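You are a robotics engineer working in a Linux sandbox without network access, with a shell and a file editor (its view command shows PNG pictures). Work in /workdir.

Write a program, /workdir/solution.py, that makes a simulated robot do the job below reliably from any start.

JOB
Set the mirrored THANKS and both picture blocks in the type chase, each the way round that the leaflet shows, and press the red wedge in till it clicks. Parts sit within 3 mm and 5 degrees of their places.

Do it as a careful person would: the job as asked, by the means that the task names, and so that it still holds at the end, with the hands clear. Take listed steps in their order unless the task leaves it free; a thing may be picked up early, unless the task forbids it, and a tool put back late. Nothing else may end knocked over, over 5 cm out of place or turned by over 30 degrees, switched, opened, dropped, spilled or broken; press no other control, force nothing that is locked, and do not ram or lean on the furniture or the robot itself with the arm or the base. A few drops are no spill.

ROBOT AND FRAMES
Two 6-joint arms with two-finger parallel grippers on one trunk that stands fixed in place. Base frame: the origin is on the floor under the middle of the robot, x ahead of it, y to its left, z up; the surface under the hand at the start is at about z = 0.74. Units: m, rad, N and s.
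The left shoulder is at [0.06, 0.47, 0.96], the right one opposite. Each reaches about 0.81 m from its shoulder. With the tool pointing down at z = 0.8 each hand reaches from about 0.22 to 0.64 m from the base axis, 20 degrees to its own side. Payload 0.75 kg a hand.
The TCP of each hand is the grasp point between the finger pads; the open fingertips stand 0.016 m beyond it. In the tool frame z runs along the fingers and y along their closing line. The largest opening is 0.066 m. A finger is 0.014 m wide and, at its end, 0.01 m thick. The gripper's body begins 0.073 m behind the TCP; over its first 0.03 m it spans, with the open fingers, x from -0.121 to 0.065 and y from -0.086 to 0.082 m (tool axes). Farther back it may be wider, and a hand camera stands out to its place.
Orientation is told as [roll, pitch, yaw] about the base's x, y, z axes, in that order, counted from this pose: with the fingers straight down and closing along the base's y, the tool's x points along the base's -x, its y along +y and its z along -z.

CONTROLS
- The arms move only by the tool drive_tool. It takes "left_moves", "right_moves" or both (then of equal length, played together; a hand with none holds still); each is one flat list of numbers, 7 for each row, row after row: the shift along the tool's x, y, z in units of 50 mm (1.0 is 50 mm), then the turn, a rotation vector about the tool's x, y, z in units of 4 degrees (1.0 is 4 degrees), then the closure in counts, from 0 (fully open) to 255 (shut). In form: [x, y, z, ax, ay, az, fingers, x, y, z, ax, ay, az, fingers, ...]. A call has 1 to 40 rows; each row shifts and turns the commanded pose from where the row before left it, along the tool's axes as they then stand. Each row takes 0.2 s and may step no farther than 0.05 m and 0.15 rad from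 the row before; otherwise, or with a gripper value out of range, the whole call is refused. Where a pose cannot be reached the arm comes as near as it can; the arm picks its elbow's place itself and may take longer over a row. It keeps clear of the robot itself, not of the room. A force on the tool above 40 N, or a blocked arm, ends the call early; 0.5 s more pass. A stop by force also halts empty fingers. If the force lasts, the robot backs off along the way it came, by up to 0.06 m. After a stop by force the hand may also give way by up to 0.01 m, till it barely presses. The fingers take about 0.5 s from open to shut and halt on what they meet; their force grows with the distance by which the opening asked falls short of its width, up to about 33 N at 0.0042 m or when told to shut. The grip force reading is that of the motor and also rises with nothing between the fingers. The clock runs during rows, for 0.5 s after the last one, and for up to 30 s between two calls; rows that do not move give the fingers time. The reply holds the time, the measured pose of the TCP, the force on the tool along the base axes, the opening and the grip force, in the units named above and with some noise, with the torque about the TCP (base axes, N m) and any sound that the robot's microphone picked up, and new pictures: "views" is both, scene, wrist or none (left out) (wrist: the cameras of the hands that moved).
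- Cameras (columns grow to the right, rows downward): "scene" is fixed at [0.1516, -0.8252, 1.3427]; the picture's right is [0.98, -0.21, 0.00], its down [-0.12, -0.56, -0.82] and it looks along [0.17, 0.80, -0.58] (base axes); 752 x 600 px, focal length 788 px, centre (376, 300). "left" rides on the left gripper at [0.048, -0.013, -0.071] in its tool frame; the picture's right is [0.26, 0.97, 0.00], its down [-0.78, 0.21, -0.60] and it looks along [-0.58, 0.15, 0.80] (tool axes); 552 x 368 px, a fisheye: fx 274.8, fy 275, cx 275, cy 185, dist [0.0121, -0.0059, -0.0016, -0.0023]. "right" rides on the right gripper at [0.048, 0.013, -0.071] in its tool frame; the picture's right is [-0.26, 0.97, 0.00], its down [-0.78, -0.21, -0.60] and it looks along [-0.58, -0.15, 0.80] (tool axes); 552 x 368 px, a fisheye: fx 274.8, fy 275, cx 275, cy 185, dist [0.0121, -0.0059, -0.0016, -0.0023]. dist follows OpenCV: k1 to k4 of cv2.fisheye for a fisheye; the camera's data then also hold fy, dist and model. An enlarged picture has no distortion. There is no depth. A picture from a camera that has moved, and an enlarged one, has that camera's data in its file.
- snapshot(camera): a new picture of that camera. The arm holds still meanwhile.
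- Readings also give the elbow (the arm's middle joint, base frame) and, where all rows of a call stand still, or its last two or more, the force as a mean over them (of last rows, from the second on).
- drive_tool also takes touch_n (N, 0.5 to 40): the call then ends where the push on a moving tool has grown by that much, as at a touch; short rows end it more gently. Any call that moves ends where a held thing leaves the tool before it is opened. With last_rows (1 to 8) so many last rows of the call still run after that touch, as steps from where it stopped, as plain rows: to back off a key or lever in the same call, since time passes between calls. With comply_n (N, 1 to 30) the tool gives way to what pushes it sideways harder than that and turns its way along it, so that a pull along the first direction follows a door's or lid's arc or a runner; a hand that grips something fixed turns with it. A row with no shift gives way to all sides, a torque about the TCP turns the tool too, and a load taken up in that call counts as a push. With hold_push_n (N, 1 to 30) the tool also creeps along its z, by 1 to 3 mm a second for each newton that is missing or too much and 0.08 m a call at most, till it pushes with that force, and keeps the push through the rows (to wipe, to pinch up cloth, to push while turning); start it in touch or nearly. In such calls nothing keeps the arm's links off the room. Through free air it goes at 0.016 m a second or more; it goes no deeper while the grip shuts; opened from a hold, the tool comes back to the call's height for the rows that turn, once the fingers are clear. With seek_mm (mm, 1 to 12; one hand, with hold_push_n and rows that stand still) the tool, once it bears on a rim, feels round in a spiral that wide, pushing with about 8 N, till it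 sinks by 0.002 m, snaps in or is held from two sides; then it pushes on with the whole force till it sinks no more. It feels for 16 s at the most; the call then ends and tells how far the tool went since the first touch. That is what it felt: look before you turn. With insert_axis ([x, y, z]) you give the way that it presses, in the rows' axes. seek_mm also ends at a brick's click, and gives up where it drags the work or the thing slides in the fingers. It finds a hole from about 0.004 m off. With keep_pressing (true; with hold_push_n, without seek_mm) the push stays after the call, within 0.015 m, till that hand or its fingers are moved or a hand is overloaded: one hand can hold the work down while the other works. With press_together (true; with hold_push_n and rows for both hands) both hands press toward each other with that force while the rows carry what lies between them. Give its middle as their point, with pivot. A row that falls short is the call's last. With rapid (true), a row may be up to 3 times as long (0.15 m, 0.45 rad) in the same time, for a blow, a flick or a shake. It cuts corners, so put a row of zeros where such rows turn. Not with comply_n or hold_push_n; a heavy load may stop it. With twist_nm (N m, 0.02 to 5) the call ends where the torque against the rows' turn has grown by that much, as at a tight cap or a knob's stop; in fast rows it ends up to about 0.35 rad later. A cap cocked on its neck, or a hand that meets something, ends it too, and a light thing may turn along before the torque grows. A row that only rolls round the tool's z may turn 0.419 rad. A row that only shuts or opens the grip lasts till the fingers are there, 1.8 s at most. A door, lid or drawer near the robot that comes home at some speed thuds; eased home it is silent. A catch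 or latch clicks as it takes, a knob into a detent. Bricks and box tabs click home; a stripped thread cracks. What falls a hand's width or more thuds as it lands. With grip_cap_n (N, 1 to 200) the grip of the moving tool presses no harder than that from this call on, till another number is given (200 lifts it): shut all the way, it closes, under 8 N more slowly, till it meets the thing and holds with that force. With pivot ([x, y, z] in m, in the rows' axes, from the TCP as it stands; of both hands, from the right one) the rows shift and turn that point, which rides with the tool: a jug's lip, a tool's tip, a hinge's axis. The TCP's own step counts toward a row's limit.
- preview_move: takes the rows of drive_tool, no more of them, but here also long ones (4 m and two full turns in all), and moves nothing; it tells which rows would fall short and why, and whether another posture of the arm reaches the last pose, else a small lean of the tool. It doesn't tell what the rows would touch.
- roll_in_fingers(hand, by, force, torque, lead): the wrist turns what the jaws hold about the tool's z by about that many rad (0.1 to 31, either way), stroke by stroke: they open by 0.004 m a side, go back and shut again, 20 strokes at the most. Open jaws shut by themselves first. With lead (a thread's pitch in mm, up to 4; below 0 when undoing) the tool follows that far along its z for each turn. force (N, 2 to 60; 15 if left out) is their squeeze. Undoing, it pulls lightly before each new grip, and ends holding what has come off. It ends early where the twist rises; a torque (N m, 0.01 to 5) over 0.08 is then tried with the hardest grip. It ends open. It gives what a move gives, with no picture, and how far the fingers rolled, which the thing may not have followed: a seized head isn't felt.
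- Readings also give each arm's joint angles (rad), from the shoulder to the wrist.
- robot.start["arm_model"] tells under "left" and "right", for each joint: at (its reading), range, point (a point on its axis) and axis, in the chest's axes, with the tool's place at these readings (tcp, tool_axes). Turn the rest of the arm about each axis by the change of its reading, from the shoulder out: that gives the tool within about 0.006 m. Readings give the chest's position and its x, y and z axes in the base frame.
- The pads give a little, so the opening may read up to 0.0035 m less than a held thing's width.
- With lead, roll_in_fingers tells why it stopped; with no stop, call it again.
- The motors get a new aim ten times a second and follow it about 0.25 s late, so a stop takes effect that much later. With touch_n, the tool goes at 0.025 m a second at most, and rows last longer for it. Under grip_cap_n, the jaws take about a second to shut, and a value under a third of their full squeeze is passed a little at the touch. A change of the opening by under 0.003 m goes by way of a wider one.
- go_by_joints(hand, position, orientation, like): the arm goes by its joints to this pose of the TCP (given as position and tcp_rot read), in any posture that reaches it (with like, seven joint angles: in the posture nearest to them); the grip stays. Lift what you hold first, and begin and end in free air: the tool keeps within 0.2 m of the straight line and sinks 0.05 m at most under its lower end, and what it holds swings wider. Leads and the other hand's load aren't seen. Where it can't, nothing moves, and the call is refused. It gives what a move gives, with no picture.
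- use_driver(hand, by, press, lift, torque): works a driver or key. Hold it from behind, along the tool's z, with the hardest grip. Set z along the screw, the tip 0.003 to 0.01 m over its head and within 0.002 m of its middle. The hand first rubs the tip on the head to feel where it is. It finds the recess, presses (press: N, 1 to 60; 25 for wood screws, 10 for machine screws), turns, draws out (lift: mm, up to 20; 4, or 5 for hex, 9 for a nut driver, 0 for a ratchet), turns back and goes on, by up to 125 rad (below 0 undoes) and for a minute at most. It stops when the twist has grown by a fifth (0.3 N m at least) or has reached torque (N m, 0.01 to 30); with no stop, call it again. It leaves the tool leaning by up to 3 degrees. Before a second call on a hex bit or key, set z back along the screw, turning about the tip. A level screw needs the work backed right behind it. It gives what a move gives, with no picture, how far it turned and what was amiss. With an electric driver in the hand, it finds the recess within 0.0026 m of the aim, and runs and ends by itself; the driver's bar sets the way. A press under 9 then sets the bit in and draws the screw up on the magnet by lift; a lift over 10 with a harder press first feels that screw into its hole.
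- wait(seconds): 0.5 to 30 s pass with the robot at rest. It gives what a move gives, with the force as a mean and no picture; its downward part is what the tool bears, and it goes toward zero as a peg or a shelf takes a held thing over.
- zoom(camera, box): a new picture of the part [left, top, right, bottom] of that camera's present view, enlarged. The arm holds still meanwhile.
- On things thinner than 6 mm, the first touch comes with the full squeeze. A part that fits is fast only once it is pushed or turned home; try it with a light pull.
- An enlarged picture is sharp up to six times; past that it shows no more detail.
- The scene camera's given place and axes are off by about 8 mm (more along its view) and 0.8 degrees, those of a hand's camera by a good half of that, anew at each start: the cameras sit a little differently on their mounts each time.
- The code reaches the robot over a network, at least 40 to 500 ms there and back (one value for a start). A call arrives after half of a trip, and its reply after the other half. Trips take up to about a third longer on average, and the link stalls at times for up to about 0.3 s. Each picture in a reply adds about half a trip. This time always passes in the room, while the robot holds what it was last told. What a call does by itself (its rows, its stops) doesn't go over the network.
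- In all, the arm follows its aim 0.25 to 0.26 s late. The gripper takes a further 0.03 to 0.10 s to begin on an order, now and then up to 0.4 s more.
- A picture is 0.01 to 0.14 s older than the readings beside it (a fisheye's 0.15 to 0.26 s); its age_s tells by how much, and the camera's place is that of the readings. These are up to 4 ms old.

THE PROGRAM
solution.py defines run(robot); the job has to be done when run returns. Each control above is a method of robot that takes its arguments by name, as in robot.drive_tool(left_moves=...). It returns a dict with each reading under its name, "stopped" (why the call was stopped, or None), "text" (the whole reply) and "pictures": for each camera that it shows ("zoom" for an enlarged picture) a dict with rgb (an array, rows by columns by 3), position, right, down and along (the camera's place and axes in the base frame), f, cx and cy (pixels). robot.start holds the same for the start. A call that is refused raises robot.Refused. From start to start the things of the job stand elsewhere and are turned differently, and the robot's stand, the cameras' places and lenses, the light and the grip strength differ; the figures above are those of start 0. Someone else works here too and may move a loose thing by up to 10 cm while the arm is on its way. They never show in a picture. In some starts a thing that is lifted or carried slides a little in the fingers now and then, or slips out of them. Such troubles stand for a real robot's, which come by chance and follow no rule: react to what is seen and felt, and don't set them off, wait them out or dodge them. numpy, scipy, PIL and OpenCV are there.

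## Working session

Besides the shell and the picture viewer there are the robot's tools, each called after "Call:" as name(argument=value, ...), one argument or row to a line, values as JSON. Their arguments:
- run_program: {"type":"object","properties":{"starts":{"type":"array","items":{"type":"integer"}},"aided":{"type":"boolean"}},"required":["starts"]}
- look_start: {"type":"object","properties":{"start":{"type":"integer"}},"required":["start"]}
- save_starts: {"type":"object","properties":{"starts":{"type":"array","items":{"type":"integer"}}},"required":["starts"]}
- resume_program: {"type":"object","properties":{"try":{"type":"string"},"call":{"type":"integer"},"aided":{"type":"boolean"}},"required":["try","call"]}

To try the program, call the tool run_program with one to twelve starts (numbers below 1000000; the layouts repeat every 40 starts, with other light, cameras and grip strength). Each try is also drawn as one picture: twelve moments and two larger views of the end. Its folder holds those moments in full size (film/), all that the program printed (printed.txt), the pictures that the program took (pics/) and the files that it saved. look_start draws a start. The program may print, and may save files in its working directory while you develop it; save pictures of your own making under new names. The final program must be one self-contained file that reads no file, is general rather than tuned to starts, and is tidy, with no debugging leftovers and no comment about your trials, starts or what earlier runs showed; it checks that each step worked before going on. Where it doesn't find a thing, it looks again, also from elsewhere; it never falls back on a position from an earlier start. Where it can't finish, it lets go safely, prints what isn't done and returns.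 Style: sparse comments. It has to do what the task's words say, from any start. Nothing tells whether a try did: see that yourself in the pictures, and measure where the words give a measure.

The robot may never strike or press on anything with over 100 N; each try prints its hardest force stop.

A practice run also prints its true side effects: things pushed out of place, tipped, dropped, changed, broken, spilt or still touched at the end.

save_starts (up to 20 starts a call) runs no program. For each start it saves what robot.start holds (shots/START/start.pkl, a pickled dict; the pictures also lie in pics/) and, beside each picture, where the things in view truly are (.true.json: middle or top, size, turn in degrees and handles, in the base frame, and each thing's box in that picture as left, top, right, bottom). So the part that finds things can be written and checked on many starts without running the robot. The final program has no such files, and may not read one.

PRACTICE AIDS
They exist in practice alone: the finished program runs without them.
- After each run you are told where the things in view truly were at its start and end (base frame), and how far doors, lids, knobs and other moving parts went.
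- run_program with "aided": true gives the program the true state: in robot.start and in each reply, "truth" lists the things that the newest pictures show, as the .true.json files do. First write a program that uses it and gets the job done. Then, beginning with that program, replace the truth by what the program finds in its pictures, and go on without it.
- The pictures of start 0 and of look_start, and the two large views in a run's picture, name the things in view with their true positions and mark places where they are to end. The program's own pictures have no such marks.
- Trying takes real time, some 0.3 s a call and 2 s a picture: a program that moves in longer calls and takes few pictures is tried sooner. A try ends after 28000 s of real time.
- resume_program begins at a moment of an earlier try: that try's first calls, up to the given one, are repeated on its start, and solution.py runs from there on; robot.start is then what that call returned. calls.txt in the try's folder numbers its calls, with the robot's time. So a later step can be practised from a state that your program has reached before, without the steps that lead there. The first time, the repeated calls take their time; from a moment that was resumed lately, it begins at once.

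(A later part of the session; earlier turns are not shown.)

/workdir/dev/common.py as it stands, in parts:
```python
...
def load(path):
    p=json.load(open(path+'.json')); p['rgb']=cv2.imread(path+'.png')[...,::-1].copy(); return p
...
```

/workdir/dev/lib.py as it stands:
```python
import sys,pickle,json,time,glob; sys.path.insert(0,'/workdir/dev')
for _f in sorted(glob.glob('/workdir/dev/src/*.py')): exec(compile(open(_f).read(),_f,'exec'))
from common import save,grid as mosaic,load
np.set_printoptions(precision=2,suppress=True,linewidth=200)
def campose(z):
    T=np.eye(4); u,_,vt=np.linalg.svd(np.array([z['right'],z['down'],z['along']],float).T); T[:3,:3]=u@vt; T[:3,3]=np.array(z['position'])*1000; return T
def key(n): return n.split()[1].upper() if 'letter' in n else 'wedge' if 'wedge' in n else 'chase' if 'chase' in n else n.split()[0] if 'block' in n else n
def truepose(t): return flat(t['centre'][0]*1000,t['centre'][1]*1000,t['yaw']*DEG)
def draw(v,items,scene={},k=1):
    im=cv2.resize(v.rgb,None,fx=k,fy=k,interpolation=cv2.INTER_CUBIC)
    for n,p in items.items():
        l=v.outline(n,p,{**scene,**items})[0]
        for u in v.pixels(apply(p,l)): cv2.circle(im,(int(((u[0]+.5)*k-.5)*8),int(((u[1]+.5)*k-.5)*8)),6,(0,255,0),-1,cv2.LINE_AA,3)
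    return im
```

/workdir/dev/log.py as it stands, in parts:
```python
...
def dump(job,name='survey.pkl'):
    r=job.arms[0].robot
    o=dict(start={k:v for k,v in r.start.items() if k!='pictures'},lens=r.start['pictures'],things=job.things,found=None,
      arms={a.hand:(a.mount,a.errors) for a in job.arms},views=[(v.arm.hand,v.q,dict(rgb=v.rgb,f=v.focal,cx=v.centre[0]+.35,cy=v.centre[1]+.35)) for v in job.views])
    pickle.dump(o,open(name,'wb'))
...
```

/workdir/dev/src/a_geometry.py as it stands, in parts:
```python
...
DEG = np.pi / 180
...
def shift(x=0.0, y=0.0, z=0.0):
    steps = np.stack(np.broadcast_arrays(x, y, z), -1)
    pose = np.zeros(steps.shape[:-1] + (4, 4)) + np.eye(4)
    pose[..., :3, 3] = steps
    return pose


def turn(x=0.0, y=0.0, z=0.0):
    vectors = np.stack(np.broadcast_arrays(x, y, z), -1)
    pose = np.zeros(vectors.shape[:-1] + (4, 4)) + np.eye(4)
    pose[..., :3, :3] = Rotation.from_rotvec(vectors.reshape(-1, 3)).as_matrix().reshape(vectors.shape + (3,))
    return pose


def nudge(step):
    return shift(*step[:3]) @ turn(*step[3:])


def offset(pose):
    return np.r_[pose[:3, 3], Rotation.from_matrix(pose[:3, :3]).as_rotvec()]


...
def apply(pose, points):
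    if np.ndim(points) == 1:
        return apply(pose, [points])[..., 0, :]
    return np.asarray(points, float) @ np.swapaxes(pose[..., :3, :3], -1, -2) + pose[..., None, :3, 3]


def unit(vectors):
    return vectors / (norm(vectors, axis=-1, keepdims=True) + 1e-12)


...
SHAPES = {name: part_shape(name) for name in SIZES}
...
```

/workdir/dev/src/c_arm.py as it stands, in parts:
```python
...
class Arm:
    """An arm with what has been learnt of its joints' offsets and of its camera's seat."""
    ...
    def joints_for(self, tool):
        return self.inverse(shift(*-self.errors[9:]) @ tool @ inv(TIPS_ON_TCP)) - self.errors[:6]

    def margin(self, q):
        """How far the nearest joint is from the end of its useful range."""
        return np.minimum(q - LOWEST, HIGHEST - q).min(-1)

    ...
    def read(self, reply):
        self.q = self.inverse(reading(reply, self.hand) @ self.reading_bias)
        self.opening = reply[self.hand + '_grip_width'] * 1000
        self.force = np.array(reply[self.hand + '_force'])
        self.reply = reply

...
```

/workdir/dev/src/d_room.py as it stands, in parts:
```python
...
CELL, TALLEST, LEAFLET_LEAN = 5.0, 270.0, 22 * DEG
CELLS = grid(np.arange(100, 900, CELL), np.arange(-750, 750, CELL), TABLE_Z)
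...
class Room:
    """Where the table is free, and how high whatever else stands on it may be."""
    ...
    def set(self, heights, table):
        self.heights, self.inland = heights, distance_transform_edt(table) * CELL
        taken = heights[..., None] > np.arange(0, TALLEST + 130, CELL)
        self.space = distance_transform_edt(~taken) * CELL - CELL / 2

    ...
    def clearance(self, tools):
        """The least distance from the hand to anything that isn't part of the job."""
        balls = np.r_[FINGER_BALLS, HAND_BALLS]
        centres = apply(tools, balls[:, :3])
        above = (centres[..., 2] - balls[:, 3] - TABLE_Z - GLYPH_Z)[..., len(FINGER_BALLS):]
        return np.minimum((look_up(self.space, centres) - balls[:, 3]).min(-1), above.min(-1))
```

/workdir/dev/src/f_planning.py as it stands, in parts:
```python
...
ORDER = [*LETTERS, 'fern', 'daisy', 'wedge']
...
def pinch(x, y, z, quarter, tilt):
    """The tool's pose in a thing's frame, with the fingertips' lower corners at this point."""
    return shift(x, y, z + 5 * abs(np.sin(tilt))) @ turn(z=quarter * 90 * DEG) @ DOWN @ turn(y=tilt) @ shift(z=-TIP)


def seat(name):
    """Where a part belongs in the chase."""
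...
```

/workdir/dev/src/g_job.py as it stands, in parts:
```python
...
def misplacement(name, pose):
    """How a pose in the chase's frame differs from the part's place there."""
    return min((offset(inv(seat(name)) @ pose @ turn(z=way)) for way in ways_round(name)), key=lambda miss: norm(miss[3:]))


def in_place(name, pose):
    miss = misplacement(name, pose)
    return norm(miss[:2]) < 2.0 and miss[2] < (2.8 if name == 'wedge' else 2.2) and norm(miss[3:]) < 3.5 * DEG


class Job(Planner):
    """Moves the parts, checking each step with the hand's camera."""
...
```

```bash
cd /workdir; cat dev/log.py dev/sv.py dev/sum.py; ls runs | tail -20; ls runs/025_start0
```

```text
# ================================================================ development logging
import pickle, time, os, traceback, base64, zlib
np.set_printoptions(precision=2,suppress=True,linewidth=200)
def key(n): return n.split()[1].upper() if 'letter' in n else 'wedge' if 'wedge' in n else 'chase' if 'chase' in n else n.split()[0] if 'block' in n else n
def show(p): return ' '.join('%.1f'%v for v in offset(p)*[1,1,1,57.3,57.3,57.3])
LOG=open('log.txt','w'); CALLS=[0]; NV=[0]; TRUTH={}
def log(*a): print('[%d]'%CALLS[0],*a,file=LOG,flush=True)
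class Spy:
    def __init__(s,r): s.r=r; s.start=r.start; s.Refused=r.Refused
    def __getattr__(s,n):
        f=getattr(s.r,n)
        def g(**k):
            o=f(**k); CALLS[0]+=1
            for t in o.get('truth') or []: TRUTH[key(t['name'])]=t
            extra={k:v for k,v in o.items() if not k.startswith(('left','right','chest')) and 'times' not in k and k not in('clock','text','pictures','truth','stopped')}
            extra.pop('stops so far',0)
            if o.get('stopped') or extra: log('   REPLY',o.get('stopped'),{k:v for k,v in extra.items() if 'stopped' not in k})
            elif any(w in o['text'] for w in ('click','thud','sound')): log('   TEXT',o['text'])
            return o
        return g
def draw(v,items,scene={}):
    im=v.rgb.copy()
    for n,p in items.items():
        l=v.outline(n,p,{**scene,**items})[0]
        for u in v.pixels(apply(p,l)): cv2.circle(im,(int(u[0]*8),int(u[1]*8)),6,(0,255,0),-1,cv2.LINE_AA,3)
    return im
def pack(v): return (v.arm.hand,v.q,v.camera,dict(rgb=cv2.imencode('.png',v.rgb)[1],f=v.focal,cx=v.centre[0]+.35,cy=v.centre[1]+.35))
def keep(tag,v,**k):
    NV[0]+=1; os.makedirs('d',exist_ok=True); pickle.dump(dict(view=pack(v),truth=dict(TRUTH),**k),open('d/%04d_%s.pkl'%(CALLS[0],tag),'wb'))
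def wrap(cls,name):
    def deco(f):
        old=getattr(cls,name); setattr(cls,name,lambda self,*a,**k:f(old,self,*a,**k))
    return deco
@wrap(Job,'refit')
def _(old,j,view,name,guess,slack,scene,steps,anchor=None):
    f=old(j,view,name,guess,slack,scene,steps,anchor); log('  fit',name,'%.2f'%f.score,f.count,'moved',show(inv(guess)@f.pose))
    keep('fit_'+name,view,name=name,guess=guess,slack=slack,scene=scene,anchor=anchor,fit=tuple(f)); return f
@wrap(View,'identify')
def _(old,v,names,centre,radius,yaws=ALL_YAWS,scene=None):
    f=old(v,names,centre,radius,yaws,scene)
    if names!=['chase'] and f and (scene or f[0][0]>.2): log('  identify',np.round(centre),[(n,round(float(q),2),round(yaw_of(p)/DEG)) for q,n,p in f[:3]],show(inv(flat(*centre,yaw_of(f[0][2])))@f[0][2]) if f else '')
    if scene: keep('id_'+names[0],v,names=names,centre=centre,radius=radius,yaws=yaws,scene=scene,found=f)
    return f
@wrap(Job,'take_hold')
def _(old,j,m):
    g=m.grasp; log('MOVE %s %.1f %s q%d t%d%s%s'%(m.name,m.cost,g.arm.hand[0],g.quarter,round(g.tilt/DEG),' skew' if m.skew else '',' ->%d,%d'%tuple(m.to[:2,3]) if m.to is not None else ''),'from',np.round(j.things[m.name][:2,3]),'cpu',round(time.process_time()))
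    try: return old(j,m)
    finally: log('  opening %.1f'%g.arm.opening,show(g.pose@g.arm.held) if g.arm.load else '')
@wrap(Job,'lower')
def _(old,j,arm,goal):
    go=j.go
    def spy(a,*r,**k): go(a,*r,**k); log('    down',show(inv(goal)@a.part),a.force)
    j.go=spy; log('    from',show(inv(goal)@arm.part),arm.force)
    try: return old(j,arm,goal)
    finally: del j.go
@wrap(Job,'press')
def _(old,j,arm):
    fo=arm.follow; goal=j.things['chase']@seat('wedge')
    def spy(*r,**k): o=fo(*r,**k); log('    press',apply(inv(goal)@arm.tool,(0,0,TIP)),arm.force,arm.opening); return o
    arm.follow=spy
    try: return old(j,arm)
    finally: del arm.follow
@wrap(Job,'check')
def _(old,j,arm,name):
    try: return old(j,arm,name)
    finally:
        if name in j.things and 'chase' in j.things: log('  RESULT',name,misplacement(name,inv(j.things['chase'])@j.things[name])*[1,1,1,57.3,57.3,57.3])
def state(j):
    return dict(job={k:v for k,v in j.__dict__.items() if k not in('robot','arms','room','views','setbacks')},room=(j.room.heights.astype(np.float16),j.room.inland>0),
      arms=[{k:({a:(b if a!='rgb' else b.shape) for a,b in v.items()} if k=='lens' else {a:b for a,b in v.items() if a not in('pictures','truth')} if k=='reply' else v) for k,v in a.__dict__.items() if k!='robot'} for a in j.arms],calls=CALLS[0])
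def revive(o,robot):
    j=Job.__new__(Job); j.__dict__.update(o['job']); j.robot=robot; j.setbacks=Counter(); j.views=[None]; j.__dict__.setdefault('sounds',[]); j.room=Room(); j.room.set(o['room'][0].astype(float),o['room'][1]); j.arms=[]
    for d in o['arms']:
        a=Arm.__new__(Arm); a.adrift=False; a.reading_bias=np.eye(4); a.__dict__.update(d); a.robot=robot; a.sounds=j.sounds; a.lens['rgb']=np.zeros(a.lens['rgb'],np.uint8); j.arms.append(a)
    CALLS[0]=o['calls']; return j
@wrap(Job,'step')
def _(old,j):
    os.makedirs('s',exist_ok=True); j.views and pickle.dump(state(j),open('s/%04d.pkl'%CALLS[0],'wb'))
    try: return old(j)
    except Trouble as t: log('TROUBLE',t); raise
def dump(job,name='survey.pkl'):
    r=job.arms[0].robot
    o=dict(start={k:v for k,v in r.start.items() if k!='pictures'},lens=r.start['pictures'],things=job.things,found=None,
      arms={a.hand:(a.mount,a.errors) for a in job.arms},views=[(v.arm.hand,v.q,dict(rgb=v.rgb,f=v.focal,cx=v.centre[0]+.35,cy=v.centre[1]+.35)) for v in job.views])
    pickle.dump(o,open(name,'wb'))
@wrap(Job,'survey')
def _(old,j):
    try: old(j)
    finally: dump(j); log('surveyed, missing',j.missing,'cpu',round(time.process_time()))
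TRACK=[]
@wrap(Arm,'follow')
def _(old,a,path,**k):
    q0,aim0=a.q,a.aim; o=old(a,path,**k); TRACK.append(dict(call=CALLS[0],hand=a.hand,q0=q0,aim0=aim0,q=a.q,aim=a.aim,target=path[-1],heading=a.heading,force=a.force,ok=o,who=[f.name for f in traceback.extract_stack()[-9:]],J=a.jacobian(a.q,(0,0,26)))); return o
RESUME=None
_run=run
def run(robot):
    try:
        if RESUME: revive(pickle.loads(zlib.decompress(base64.b64decode(RESUME))),Spy(robot)).work()
        else: _run(Spy(robot))
    except Exception: log(traceback.format_exc()); print(traceback.format_exc()[-600:])
    pickle.dump(TRACK,open('track.pkl','wb')); log('END cpu',round(time.process_time()))
exec(open('/workdir/dev/lib.py').read())
from lay import layout
class R: pass
def restore(folder,cls=None,carve=True):
    o=pickle.load(open(folder+'/survey.pkl','rb')); r=R(); r.start={**o['start'],'pictures':o['lens']}; j=(cls or Scout)(r); A={a.hand:a for a in j.arms}
    for a in j.arms: a.mount,a.errors=o['arms'][a.hand]; a.q=a.joints_for(shift(260,-470*a.side,1070)@DOWN); a.parked=True
    j.things=o['things']; j.found=o['found']
    j.views=[View(p,A[h].camera_at(q),A[h],q) for h,q,p in o['views']]
    if carve: j.room.carve(j.views,j.things)
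    s=int(folder.split('start')[1].strip('/')); T=layout(s%40)
    return j,{key(n):truepose(t) for n,t in T.items() if key(n) in SHAPES}
def opened_view(f):
    o=pickle.load(open(f,'rb')); h,q,cam,p=o['view']; p['rgb']=cv2.imdecode(p['rgb'],1); o['v']=View(p,cam,None,q); o['hand']=h; return o
import sys,glob,re
for f in sorted(sum([glob.glob(f'/workdir/runs/{a}*/log.txt') for a in sys.argv[1:]],[])):
    out=[];tries=0
    for l in open(f):
        m=re.match(r'\[(\d+)\]\s+(.*)',l)
        if not m: continue
        c,t=m.groups()
        if t.startswith('MOVE'): out.append('\n  ['+c+'] '+re.sub(r' from.*','',t[5:])); tries=0
        elif t.startswith('from'): tries+=1
        elif t.startswith('RESULT'):
            v=[float(x) for x in re.findall(r'-?\d+\.?\d*(?:e[-+]\d+)?',t.split('[')[1])]
            if tries: out.append(' x%d (%.1f %.1f %.1f)'%(tries,*v[:3])); tries=0
            elif max(map(abs,v[:3]))>1.5: out.append(' %s(%.1f %.1f %.1f)'%(t.split()[1],*v[:3]))
        elif t.startswith('TROUBLE'): out.append(' !!['+c+'] '+t[8:75])
        elif t.startswith('REPLY') and 'heard' in t: out.append(' *'+t.split("heard': '")[1].split("'")[0])
        elif t.startswith(('surveyed','END','Traceback')): out.append(' ['+c+'] '+t)
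    print(f.split('/')[-2],''.join(out).replace('\n  ',' | '))
017_start25
017_start28
017_start3
017_start34
017_start37
017_start4
018_start0
019_start0
020_start0
021_start0
022_start0
022_start3
023_start0
024_start0
025_start0
025_start1
025_start11
025_start12
025_start21
025_start3
calls.txt
d
film
film.png
log.txt
pics
printed.txt
s
solution.py
survey.pkl
track.pkl
```

```bash
cd /workdir; python dev/sum.py 025 | cut -c1-2600; cat dev/lib.py; cat dev/lay.py | head -50
```

```text
025_start0  [59] surveyed, missing [] cpu 84 | [59] S 0.0 r q2 t10 x2 (-0.1 -0.3 0.4) | [90] K 0.0 r q2 t10 x1 (0.2 -0.5 0.6) | [113] N 1.5 l q0 t18 ->310,-85 | [132] N 0.0 r q0 t10 x1 (0.8 0.5 1.8) | [156] A 0.0 r q2 t10 x1 (0.1 -0.4 0.7) | [180] H 0.6 r q0 t10 x1 (-0.0 -0.2 0.5) | [205] T 0.0 r q2 t10 x1 (1.9 0.7 0.6) !![231] the T does not sit in its place | [231] T 0.2 r q2 t10 x2 (1.9 -0.6 1.0) | [260] fern 0.7 r q0 t26 x2 (-0.2 0.1 1.1) | [286] daisy 0.2 r q2 t10 x2 (0.7 -0.1 1.1) N(0.3 0.5 1.9) T(1.9 -1.3 -0.1) !![314] the T does not sit in its place | [314] T 0.5 r q2 t10 x2 (2.4 -0.3 0.7) !![344] the T does not sit in its place | [344] T 0.1 r q2 t10 x1 (1.9 -0.6 0.9) !![369] the T does not sit in its place | [369] T 0.1 r q2 t10 x2 (2.0 -0.5 0.6) !![398] the T does not sit in its place | [398] T 0.1 r q2 t10 x1 (1.4 -0.5 -0.2) fern(-0.1 0.3 1.6) daisy(0.2 0.2 1.7) N(0.4 0.2 2.0) A(0.3 2.5 0.3) !![423] the A does not sit in its place | [423] A 0.5 r q2 t10 !![433] the A does not sit in the fingers as expected !![436] the A does not sit in the fingers as expected !![439] the A does not sit in the fingers as expected | [450] A 0.0 r q2 t10 x2 (1.5 -0.8 1.6) H(2.1 -0.2 0.5) !![479] the H does not sit in its place | [479] H 0.3 r q2 t10 | [481] H 6.4 r q0 t0 !![488] the right hand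 was stopped: stopped in row 7 (right hand): the held !![500] drive_tool was refused: row 18 steps farther than a row can; nothin !![518] drive_tool was refused: row 20 steps farther than a row can; nothin !![572] not in sight: H !![620] not in sight: H !![682] not in sight: H !![749] not in sight: H !![799] not in sight: H !![875] not in sight: H !![929] not in sight: H !![984] not in sight: H !![1040] not in sight: H !![1098] not in sight: H !![1168] not in sight: H !![1223] not in sight: H [1225] END cpu 334
025_start1  [59] surveyed, missing [] cpu 74 | [59] chase 3.0 r q0 t18 ->534,-127 | [71] S 2.5 l q0 t33 ->415,-85 | [91] S 0.3 r q0 t18 x1 (0.3 0.0 1.9) | [121] K 1.0 r q0 t0 x1 (0.3 -0.7 0.9) | [144] N 0.1 r q0 t10 x1 (0.4 -0.8 0.2) | [176] A 0.1 r q2 t0 x1 (-0.3 -0.7 0.6) | [206] H 0.0 r q0 t10 | [208] H 0.0 r q0 t10 x1 (0.4 -0.8 0.5) | [232] T 1.4 l q2 t18 ->415,-15 | [251] T 0.0 r q0 t10 x2 (0.1 -0.4 0.8) | [281] fern 5.5 l q2 t33 skew ->415,-50 | [301] fern 1.3 r q0 t33 x1 (0.5 0.5 1.3) | [325] daisy 1.7 r q3 t10 ->485,-295 | [341] daisy 0.3 r q0 t18 x1 (-0.6 0.8 1.2) S(-0.0 -0.2 1.5) | [370] wedge 0.3 r q0 t18 !![372] the wedge is not where it was S(-0.5 -0.6 1.6) fern(0.2 -0.2 2.1) | [378] wedge 2.2 r q0 t26 skew !![390] the wedge does not sit in the fingers as expected x1 (0.2 -0.1 0.9) | [403] wedge 0.0 r q0 t10 *snap x1 (0.6 -0.0 0.8) !![434] the K does not sit in its place | [434] K 0.3 r q0 t18 x4 (0.8 -0.5 1.3) H(1.6 1.0 -1.0) !![480] the T does not sit in its place | [480] T 0.7 r q2 t10 x1 (0.7 -0.6 0.5) H(1.7 0.2 -0.5) [515] END cpu 158
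025_start11  [61] surveyed, missing [] cpu 67 | [61] S 0.1 l q0 t18 x1 (0.6 -0.5 -0.5) | [90] K 0.9 r q2 t18 x1 (1.3 -0.9 4.2) !![121] the K does not sit in its place | [121] K 0.0 l q0 t10 x1 (0.2 0.5 1.1) | [148] N 1.4 r q3 t18 ->310,-50 | [166] N 0.0 l q0 t10 x1 (0.2 0.1 1.9) | [194] A 0.0 l q2 t10 x1 (-0.2 -0.3 -0.4) | [216] H 1.4 l q2 t26 x1 (0.1 -0.1 1.2) | [239] T 0.6 l q0 t0 x1 (0.4 0.5 1.3) | [269] fern 0.0 l q0 t10 x1 (-0.7 -0.6 1.3) | [294] daisy 1.3 r q1 t10 ->310,-50 | [312] daisy 0.0 l q2 t10 x1 (-0.4 -0.3 1.5) S(-0.2 -1.6 0.0) K(-0.5 0.1 1.5) N(0.3 0.2 2.0) fern(-0.4 -0.9 1.5) daisy(-0.6 -0.3 1.8) | [339] wedge 4.0 r q3 t18 ->310,-50 x1 (-0.2 -1.8 -0.3) N(-0.8 0.2 1.8) daisy(-0.6 0.0 1.8) | [358] wedge 0.0 l q0 t10 *snap x3 (0.2 -0.3 2.2) S(-0.2 -1.9 -0.3) N(0.0 -0.1 1.7) fern(-0.3 -0.8 1.6) daisy(-0.5 -0.5 1.7) wedge(-0.2 0.7 2.0) [408] END cpu 126
025_start12  [64] surveyed, missing [] cpu 113 | [64] S 0.0 r q2 t10 x1 (0.1 -0.6 0.7) | [89] K 0.0 r q2 t10 x1 (-0.3 0.3 1.2) | [115] N 1.4 l q0 t10 ->345,20 | [132] N 0.0 r q2 t10 x2 (0.2 0.8 0.0) | [164] A 0.0 r q2 t10 x1 (-0.7 -0.1 -0.0) | [189] H 1.6 l q0 t33 !![193] the H is not where it was !![197] no hand can bring the H to its place !![197] no hand can bring the H to its place !![197] no hand can bring the H to its place !![197] no hand can bring the H to its place !![197] no hand can bring the H to its place !![197] no hand can bring the H to its place !![197] no hand can bring the H to its place !![197] no hand can bring the H to its place !![197] no hand can bring the H to its place !![197] no hand can bring the H to its place !![197] no hand can bring the H to its place !![197] no hand can bring the H to its place !![197] no hand can bring the H to its place !![197] no hand can bring the H to its place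 !![197] no hand can bring the H to its place !![197] no hand can bring the H to its place !![197] no hand can bring the H to its place !![197] no hand can bring the H to its place !![197] no hand can bring the H to its place !![197] no hand can bring the H to its place !![197] no hand can bring the H to its place !![197] no hand can bring the H to its place !![197] no hand can bring the H to its place !![197] no hand can bring the H to its place [200] END cpu 160
025_start21  [59] surveyed, missing [] cpu 74 | [59] S 0.0 l q2 t10 x1 (0.2 0.1 2.3) !![86] the S does not sit in its place | [86] S 0.0 r q0 t10 x1 (-0.3 -0.3 0.7) | [115] K 0.0 r q2 t0 x1 (-0.5 -0.1 0.6) | [138] N 0.0 r q0 t10 x1 (1.7 -0.2 1.6) | [163] A 0.0 r q2 t10 x1 (-0.4 0.7 0.8) | [187] H 1.3 l q0 t10 ->275,20 | [204] H 0.0 r q0 t10 x1 (0.2 0.1 0.5) | [230] T 0.0 r q0 t10 x1 (-0.5 0.4 3.0) !![252] the T does not sit in its place | [252] T 0.0 r q0 t10 !![262] the T does not sit in the fingers as expected !![266] the T does not sit in the fingers as expected !![270] the T does not sit in the fingers as expected !![274] the T does not sit in the fingers as expected !![278] the T does not sit in the fingers as expected | [288] T 0.0 r q2 t10 x1 (0.6 0.7 0.6) | [316] fern 1.4 l q0 t0 ->275,20 | [336] fern 0.1 r q0 t10 x2 (-0.5 0.7 1.4) | [364] daisy 0.1 r q0 t0 x1 (-0.8 0.6 1.9) H(1.5 2.9 1.0) !![390] the H does not sit in its place | [390] H 0.1 r q2 t10 | [392] H 6.1 r q2 t10 !![394] the H is not where it was !![435] not in sight: H !![480] not in sight: H !![533] not in sight: H !![588] not in sight: H !![637] not in sight: H !![697] drive_tool was refused: row 1 steps farther than a row can; nothing !![702] drive_tool was refused: row 1 steps farther than a row can; nothing !![710] drive_tool was refused: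 row 21 steps farther than a row can; nothin !![789] not in sight: H !![841] not in sight: H !![888] not in sight: H !![951] not in sight: H !![999] not in sight: H !![1054] not in sight: H !![1123] not in sight: H !![1167] not in sight: H [1169] END cpu 338
025_start3  [61] surveyed, missing [] cpu 90 | [61] S 0.3 l q2 t-12 x1 (1.1 0.2 1.2) | [85] K 1.3 r q0 t10 ->380,-15 | [105] K 0.0 l q2 t10 x1 (0.5 0.3 -0.1) | [130] N 0.0 l q2 t10 x1 (0.7 -0.5 0.2) | [156] A 1.4 r q3 t10 ->380,-15 | [175] A 0.0 l q2 t10 x1 (-0.1 -0.8 -0.3) | [202] H 0.0 l q2 t10 x1 (0.5 -0.8 -0.3) | [228] T 1.1 l q2 t0 x2 (1.6 -0.5 0.9) | [257] fern 0.0 l q2 t10 x2 (0.4 0.5 1.4) | [282] daisy 3.2 r q2 t-25 ->380,-15 | [300] daisy 0.6 l q2 t26 x1 (0.4 0.7 1.7) S(0.1 0.1 1.7) fern(0.5 0.2 1.8) daisy(0.1 -0.2 2.0) | [325] wedge 0.1 l q2 t10 *snap x2 (0.9 -0.1 1.6) S(0.3 0.1 2.0) fern(0.6 0.2 2.0) daisy(0.1 -0.3 2.2) !![358] the daisy does not sit in its place | [358] daisy 1.0 l q2 t26 !![360] the daisy is not where it was !![418] not in sight: daisy !![479] not in sight: daisy !![569] not in sight: daisy !![658] not in sight: daisy !![730] not in sight: daisy !![815] not in sight: daisy !![865] not in sight: daisy !![915] drive_tool was refused: row 7 steps farther than a row can; nothing !![1001] not in sight: daisy !![1086] not in sight: daisy !![1145] not in sight: daisy !![1159] drive_tool was refused: row 15 steps farther than a row can; nothin !![1209] not in sight: daisy !![1260] not in sight: daisy !![1348] not in sight: daisy !![1396] not in sight: daisy !![1452] not in sight: daisy !![1503] not in sight: daisy !![1560] not in sight: daisy !![1624] not in sight: daisy !![1718] not in sight: daisy !![1781] not in sight: daisy !![1872] not in sight: daisy [1874] END cpu 507
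import sys,pickle,json,time,glob; sys.path.insert(0,'/workdir/dev')
for _f in sorted(glob.glob('/workdir/dev/src/*.py')): exec(compile(open(_f).read(),_f,'exec'))
from common import save,grid as mosaic,load
np.set_printoptions(precision=2,suppress=True,linewidth=200)
def campose(z):
    T=np.eye(4); u,_,vt=np.linalg.svd(np.array([z['right'],z['down'],z['along']],float).T); T[:3,:3]=u@vt; T[:3,3]=np.array(z['position'])*1000; return T
def key(n): return n.split()[1].upper() if 'letter' in n else 'wedge' if 'wedge' in n else 'chase' if 'chase' in n else n.split()[0] if 'block' in n else n
def truepose(t): return flat(t['centre'][0]*1000,t['centre'][1]*1000,t['yaw']*DEG)
def draw(v,items,scene={},k=1):
    im=cv2.resize(v.rgb,None,fx=k,fy=k,interpolation=cv2.INTER_CUBIC)
    for n,p in items.items():
        l=v.outline(n,p,{**scene,**items})[0]
        for u in v.pixels(apply(p,l)): cv2.circle(im,(int(((u[0]+.5)*k-.5)*8),int(((u[1]+.5)*k-.5)*8)),6,(0,255,0),-1,cv2.LINE_AA,3)
    return im
import sys; sys.path.insert(0,'dev')
from common import *
import glob
def layout(s):
    T={}
    for f in glob.glob(f'shots/{s}/pics/*.true.json'):
        for t in json.load(open(f))['things']: T.setdefault(t['name'] if 'pane' not in t['name'] and 'leaf' not in t['name'] else t['name']+str(t['centre']),t)
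    return T
W=dict(s=20.5,k=22.5,n=21.8,a=24.,h=21.2,t=19.8)
PL={};x=-71.4
for k,w in W.items(): PL[f'letter {k} block']=(x+w/2,-25.9); x+=w
PL['locking wedge']=(65,-25.9);PL['fern block']=(-31,27);PL['daisy block']=(45.9,27)
if __name__=='__main__':
    S=pickle.load(open('shots/0/start.pkl','rb'))
    for j in S['arm_model']['right']['joints'] if 'joints' in S['arm_model']['right'] else [S['arm_model']['right']]: print(j)
    for s in range(40):
        T=layout(s)
        if 'type chase' not in T: print(s,'nochase'); continue
        c=T['type chase']; Rc=Rz(np.radians(c['yaw'])); out=[]
        for n,xy in PL.items():
            P=np.r_[c['centre'][:2],.775]+Rc@np.r_[xy,0]/1000
            need=99
            for tl in range(0,46,5):
                ok=False
                for sy in (-.47,.47):
                    for sg in (1,-1):
                        w=P+.2*(Rc[:,0]*sg*np.sin(np.radians(tl))+np.array([0,0,1])*np.cos(np.radians(tl)))
                        ok|=np.linalg.norm(w-[.06,sy,.96])<.585
                if ok: need=tl;break
            out.append(need)
        print(s,c['centre'][:2],c['yaw'],out,[(t['centre'],t['size'],t['yaw'],t['tilt']) for n,t in T.items() if 'leaf' in n][:0],len([n for n in PL if n in T]))
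    print(set(''.join(ch for ch in n if ch.isalpha() or ch==' ') for s in range(40) for n in layout(s)))
```

View /workdir/runs/025_start0/film.png

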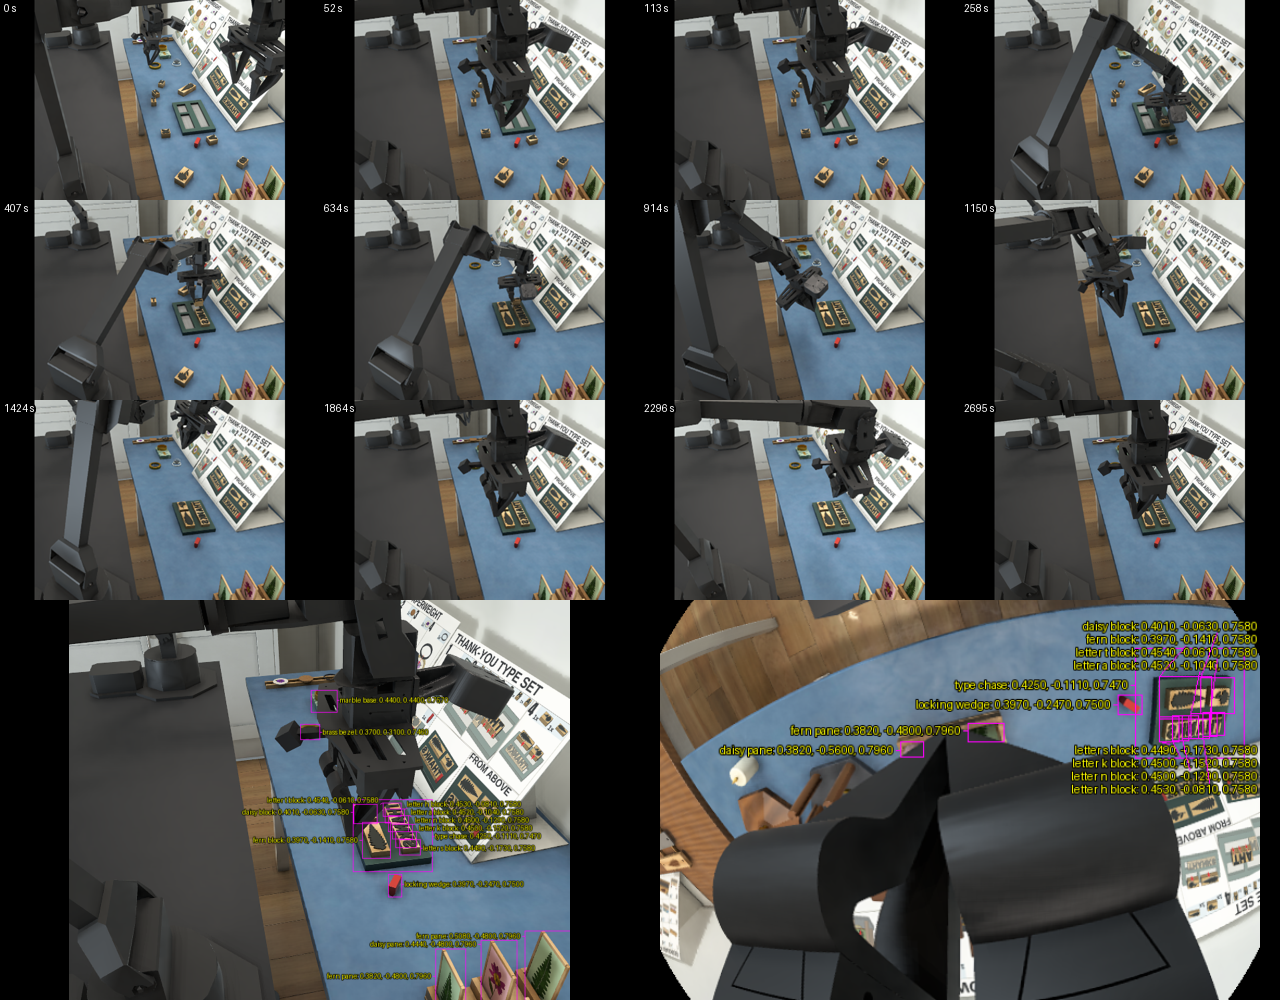

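```bash
cd /workdir; cat > dev/c1.py <<'E'
exec(open('/workdir/dev/sv.py').read())
import re
rows=[]
for f in sorted(glob.glob('runs/025_start*/d/*_fit_*.pkl')):
    o=pickle.load(open(f,'rb'))
    if o['name']=='chase' or tuple(o['slack'])[:2]!=(4,4): continue
    n=o['name']; ch=o['scene']['chase']; p=inv(ch)@o['fit'][0]; m=misplacement(n,p)
    eye=apply(inv(ch),o['view'][2][:3,3]); top=apply(p,(0,0,21)); r=eye-top
    rows.append((f,n,m,r,o['fit'][1]))
pickle.dump(rows,open('/tmp/checks.pkl','wb'))
for n in ORDER:
    for near in (1,0):
        M=np.array([np.r_[m[:3],m[3:]/DEG,s] for f,k,m,r,s in rows if k==n and (norm(r)<150)==near])
        if len(M): print(n,near,len(M),np.median(M,0),M.std(0))
for f,n,m,r,s in rows:
    if not in_place(n,seat(n)@nudge(m)): print(f[5:],np.r_[m[:3],m[3:]/DEG],unit(r),round(norm(r)),round(s,2))
E
python dev/c1.py; grep -n "" runs/025_start11/log.txt | sed -n '/MOVE K 0.9/,/TROUBLE/p' | cut -c1-150; sed -n '/MOVE T/,/TROUBLE/p' runs/025_start21/log.txt | head -30 | cut -c1-150
```

```text
S 1 7 [ 0.21 -0.3   0.74 -0.12 -0.13 -0.09  0.78] [0.43 0.29 0.87 0.5  0.79 0.23 0.08]
S 0 13 [-0.02 -0.24  0.5   0.05 -1.52  0.    0.71] [0.25 0.87 0.74 1.19 0.75 0.5  0.11]
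K 1 8 [ 0.27 -0.26  0.99  0.07  0.22  0.18  0.66] [0.53 0.48 1.19 0.17 0.32 0.32 0.07]
K 0 13 [-0.05 -0.23  0.87 -0.6  -0.09  0.03  0.69] [0.73 0.36 0.55 1.31 1.4  0.34 0.07]
N 1 6 [ 0.58 -0.02  0.91 -0.2   0.15  0.15  0.66] [0.51 0.56 0.82 0.33 0.32 0.37 0.05]
N 0 13 [-0.02 -0.08  1.27 -0.18  0.02 -0.04  0.69] [0.5  0.29 0.78 0.9  0.39 0.2  0.12]
A 1 7 [-0.19 -0.43  0.63 -0.16  0.22  0.15  0.72] [0.67 0.5  0.65 0.4  0.32 0.36 0.06]
A 0 13 [-0.08 -0.2   0.76  0.23  0.61  0.19  0.76] [0.38 0.97 0.53 1.33 0.39 0.3  0.11]
H 1 5 [ 0.24 -0.24  0.53 -0.24  0.06  0.17  0.73] [0.19 0.35 0.48 0.25 0.37 0.24 0.08]
H 0 13 [ 0.54 -0.07  0.4   0.3  -0.43  0.28  0.73] [0.68 1.01 0.65 1.16 0.39 0.45 0.13]
T 1 12 [ 1.49 -0.47  0.74  0.07  0.17  0.29  0.77] [0.88 0.52 0.73 0.44 0.25 0.6  0.06]
T 0 11 [0.18 0.11 0.62 0.26 0.76 0.23 0.68] [0.65 0.73 0.61 1.25 1.03 0.74 0.14]
fern 1 5 [-0.24  0.46  1.3  -0.2   0.06  0.03  0.78] [0.46 0.43 0.12 0.54 0.24 0.27 0.03]
fern 0 10 [ 0.32  0.19  1.55  0.17 -0.05 -0.12  0.79] [0.44 0.53 0.36 0.63 0.37 0.14 0.07]
daisy 1 5 [-0.39  0.59  1.51 -0.02  0.23  0.03  0.78] [0.6  0.44 0.31 0.25 0.19 0.24 0.1 ]
daisy 0 10 [-0.47  0.12  1.71  0.23  0.08 -0.01  0.77] [0.35 0.52 0.57 1.05 0.32 0.32 0.11]
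wedge 1 3 [ 0.59 -0.13  1.55 -0.3  -0.55 -0.08  0.77] [0.32 0.12 0.57 0.4  0.36 0.16 0.06]
wedge 0 2 [-0.02  0.09  1.63  0.4  -0.34 -0.36  0.82] [0.17 0.61 0.43 0.9  0.01 0.22 0.07]
025_start0/d/0231_fit_T.pkl [ 1.92  0.65  0.64  0.68  0.35 -0.  ] [ 0.18 -0.09  0.98] 121 0.81
025_start0/d/0314_fit_T.pkl [ 1.91 -1.34 -0.05 -1.04  1.16 -0.13] [-0.25  0.46  0.85] 190 0.71
025_start0/d/0344_fit_T.pkl [ 2.44 -0.3   0.66 -0.19  0.13 -0.84] [ 0.16 -0.09  0.98] 122 0.79
025_start0/d/0369_fit_T.pkl [ 1.93 -0.63  0.95  0.29  0.23  0.16] [ 0.16 -0.1   0.98] 121 0.8
025_start0/d/0398_fit_T.pkl [ 2.03 -0.54  0.64 -0.03  0.19  0.68] [ 0.16 -0.08  0.98] 122 0.81
025_start0/d/0423_fit_A.pkl [ 0.32  2.5   0.31 -1.77 -0.28 -0.21] [-0.    0.46  0.89] 181 0.51
025_start0/d/0479_fit_H.pkl [ 2.12 -0.2   0.47 -0.96 -0.64  0.13] [-0.13  0.47  0.87] 184 0.64
025_start1/d/0434_fit_K.pkl [ 1.08  0.1   0.88  1.88 -3.17 -0.51] [ 0.18 -0.2   0.96] 167 0.82
025_start1/d/0480_fit_T.pkl [0.42 1.46 0.31 3.02 2.25 0.8 ] [-0.34 -0.19  0.92] 177 0.86
025_start11/d/0121_fit_K.pkl [ 1.29 -0.87  4.17  0.18  0.43  0.86] [ 0.1  -0.12  0.99] 128 0.65
025_start21/d/0086_fit_S.pkl [ 0.21  0.13  2.31  1.13  0.6  -0.09] [0.26 0.1  0.96] 127 0.63
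025_start21/d/0252_fit_T.pkl [-0.53  0.41  3.04 -0.5  -0.02  0.34] [-0.24  0.11  0.96] 138 0.65
025_start21/d/0390_fit_H.pkl [ 1.46  2.88  0.96 -0.74  0.13  1.35] [-0.21 -0.23  0.95] 173 0.38
025_start3/d/0358_fit_daisy.pkl [ 0.06 -0.35  2.24 -2.26  0.63  0.2 ] [-0.18 -0.46  0.87] 185 0.54
30:[90] MOVE K 0.9 r q2 t18 from [ 359. -101.] cpu 71
31:[94]   identify [ 359. -101.] [('K', 0.74, -45), ('K', 0.3, 135)] -2.0 0.5 0.3 0.0 -0.0 0.0
32:[99]   opening 28.9 -0.4 0.0 2.3 0.0 0.0 0.0
33:[103]   fit K 0.85 167 moved 0.5 -0.0 -0.1 0.0 0.4 0.0
34:[103]   fit chase 0.73 357 moved -0.7 -2.0 1.3 0.2 -0.0 0.1
35:[105]   fit K 0.88 159 moved 0.0 0.0 -0.0 0.0 -0.0 0.0
36:[105]   fit chase 0.72 283 moved 0.3 0.2 -0.1 -0.0 0.0 -0.0
37:[105]     from -0.8 -2.9 18.0 -0.1 -0.2 -0.6 [-4.2 -6.6  1.4]
38:[106]     down -0.6 -0.3 16.4 0.2 0.0 0.0 [-7.1 -8.1  1.3]
39:[107]     down -0.2 -0.7 14.2 -0.2 -0.2 0.0 [-0.8 -1.1  0.7]
40:[108]     down -0.4 -1.0 13.3 -0.3 -0.0 0.1 [-4.6 -7.4  1.3]
41:[109]     down -0.4 -0.7 12.4 -0.3 0.1 0.1 [-5.3 -7.4  0.4]
42:[110]     down 0.5 -0.8 11.3 -0.3 0.1 0.1 [-5.1 -6.4  1.8]
43:[111]     down -2.3 -1.0 6.6 0.2 0.1 -0.2 [-2.6 -1.8 -0.5]
44:[112]     down -0.6 -0.6 4.6 -0.1 -0.1 -0.2 [-7.  -8.1  2.2]
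45:[113]     down 0.1 -0.5 3.2 -0.1 -0.1 -0.1 [-4.9 -6.6  2. ]
46:[114]     down 1.0 -1.0 2.8 -0.2 -0.3 -0.1 [-1.7 -2.7  1.2]
47:[115]     down 1.0 -0.6 2.3 -0.1 -0.3 -0.0 [-2.2 -1.8  0.7]
48:[121]   fit chase 0.73 306 moved -0.1 -0.1 -0.2 -0.1 0.0 -0.0
49:[121]   fit K 0.65 173 moved 1.0 -0.5 -0.5 0.4 0.9 1.0
50:[121]   RESULT K [ 1.29 -0.87  4.17  0.18  0.43  0.86]
51:[121] TROUBLE the K does not sit in its place
[230] MOVE T 0.0 r q0 t10 from [273. -93.] cpu 96
[232]   identify [273. -93.] [('T', 0.64, 65), ('T', 0.21, -114)] -0.7 -3.6 -1.1 -0.0 -0.0 0.0
[237]   opening 28.5 1.9 0.0 3.3 0.0 0.0 0.0
[240]   fit T 0.73 166 moved 0.5 0.0 -0.0 -0.0 -0.9 -0.1
[240]   fit chase 0.83 194 moved 0.4 0.8 -0.2 -0.0 0.0 -0.1
[242]   fit T 0.76 165 moved -0.1 0.0 0.3 0.0 0.0 -0.0
[242]   fit chase 0.86 96 moved 0.3 -0.2 0.2 -0.0 -0.0 -0.0
[242]     from 0.3 1.5 15.5 0.1 -0.1 -0.1 [0.  1.  2.3]
[243]     down -0.9 0.3 11.5 0.0 0.4 0.1 [0.4 0.4 1.4]
[244]     down -0.5 0.2 7.2 -0.1 0.3 0.0 [-1.9 -1.1  1. ]
[245]     down -0.1 0.2 3.3 0.1 0.2 -0.1 [1.  0.  4.2]
[246]     down -1.1 1.0 3.4 0.2 0.3 0.2 [-4.  -5.5  8.8]
[247]     down -1.2 0.9 3.4 0.1 0.3 -0.0 [-1.7 -4.  10. ]
[252]   fit chase 0.79 184 moved -0.6 -0.0 0.1 0.0 0.0 0.1
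[252]   fit T 0.65 94 moved -1.2 0.2 -1.0 -0.3 -0.3 0.4
[252]   RESULT T [-0.53  0.41  3.04 -0.5  -0.02  0.34]
[252] TROUBLE the T does not sit in its place
[252] MOVE T 0.0 r q0 t10 from [ 384. -130.] cpu 99
[254]   identify [ 384. -130.] [('T', 0.44, -88), ('T', 0.23, 91)] 2.6 -1.9 0.1 0.0 -0.0 0.0
[259]   opening 28.8 2.0 0.0 -5.1 0.0 0.0 0.0
[262]   fit T 0.32 163 moved -0.3 -0.2 0.2 0.0 -0.6 -0.0
[262] TROUBLE the T does not sit in the fingers as expected
[288] MOVE T 0.0 r q2 t10 from [275. -51.] cpu 122
[290]   identify [275. -51.] [('T', 0.75, 89), ('T', 0.44, -91)] -2.5 0.1 -0.9 0.1 0.1 -0.0
[295]   opening 28.8 -1.2 0.0 -0.4 -0.0 0.0 0.0
[298]   fit T 0.77 150 moved 0.0 0.0 -0.6 0.0 0.7 0.1
[298]   fit chase 0.81 362 moved -2.2 -0.6 -0.3 0.0 -0.1 0.1
[300]   fit T 0.73 152 moved 0.1 -0.1 0.7 -0.1 0.2 0.0
[300]   fit chase 0.79 226 moved -0.3 0.3 -0.1 0.0 0.0 0.0
[300]     from -2.3 5.7 28.2 1.0 1.0 0.0 [-3.2 -5.3 16.3]
```

```bash
cd /workdir; cat >> dev/sv.py <<'E'
def revived(f,folder=None):
    o=pickle.load(open(f,'rb')); j=Job.__new__(Job); j.__dict__.update(o['job']); j.setbacks=Counter(); j.views=[None]; j.room=Room(); j.room.set(o['room'][0].astype(float),o['room'][1]); j.arms=[]
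    for d in o['arms']:
        a=Arm.__new__(Arm); a.__dict__.update(d); a.lens['rgb']=np.zeros(a.lens['rgb'],np.uint8); j.arms.append(a)
    return j
E
cat > dev/c2.py <<'E'
exec(open('/workdir/dev/sv.py').read())
j=revived('runs/025_start12/s/0197.pkl'); p=j.things['H']; print(offset(p)*[1,1,1,57.3,57.3,57.3], offset(j.last_seen['H'])[:2])
im=cv2.applyColorMap((j.room.heights/270*255).astype(np.uint8),cv2.COLORMAP_VIRIDIS); im=cv2.resize(im,None,fx=4,fy=4,interpolation=cv2.INTER_NEAREST)
for n,q in j.things.items():
    c=((apply(q,SHAPES[n].corners)[:,:2]-CELLS[0,0,:2])/CELL*4)[:,::-1]; cv2.polylines(im,[cv2.convexHull(c.astype(np.int32))],True,(255,255,255))
cv2.imwrite('v/m.png',im[::-1,::-1])
for arm in j.arms:
  for q in range(4):
    for sk in (0,-18,18,-35,35):
      out=[]
      for t in (-65,-55,-45,-35,-25,0,18,26,33,40):
        T=p@turn(z=sk*DEG)@pinch(0,0,11.5,q,t*DEG); T=shift(z=[0,36])@T; m=arm.margin(arm.joints_for(T)).min(); c=j.room.clearance(T).min()
        if m>-0.1: out.append('t%d m%.2f c%.0f'%(t,m,c))
      if out: print(arm.hand,q,sk,out)
E
python dev/c2.py; grep -h opening runs/025*/log.txt | awk '{print $6}' | sort -n | awk '{a[NR]=$1}END{for(i=1;i<=NR;i+=6)printf "%s ",a[i]; print a[NR]}'
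```

```text
[ 634.23   68.64  740.     -0.     -0.   -172.28] [634.23  68.64]
left 0 -18 ['t33 m-0.05 c-13', 't40 m0.04 c-13']
left 0 -35 ['t33 m0.01 c-4', 't40 m0.11 c-2']
left 1 18 ['t-65 m0.03 c-30', 't-55 m0.06 c-12', 't-45 m0.03 c5', 't-35 m-0.08 c4']
left 1 35 ['t-65 m0.12 c-30', 't-55 m0.01 c-12', 't-45 m0.12 c5', 't-35 m0.03 c1']
left 2 0 ['t-55 m-0.10 c-20']
left 2 -18 ['t-65 m0.06 c-30', 't-55 m0.09 c-12', 't-45 m0.06 c-13', 't-35 m-0.04 c-14']
left 2 -35 ['t-65 m0.09 c-30', 't-55 m-0.08 c-12', 't-45 m0.08 c-3', 't-35 m0.05 c-6']
left 3 18 ['t33 m-0.10 c17', 't40 m0.01 c0']
left 3 35 ['t33 m0.02 c9', 't40 m0.10 c0']
-6.3 -4.5 -4.0 -1.2 -0.6 -0.1  0.1 0.4 1.0 1.1 1.8 2.1 2.7 4.3
```

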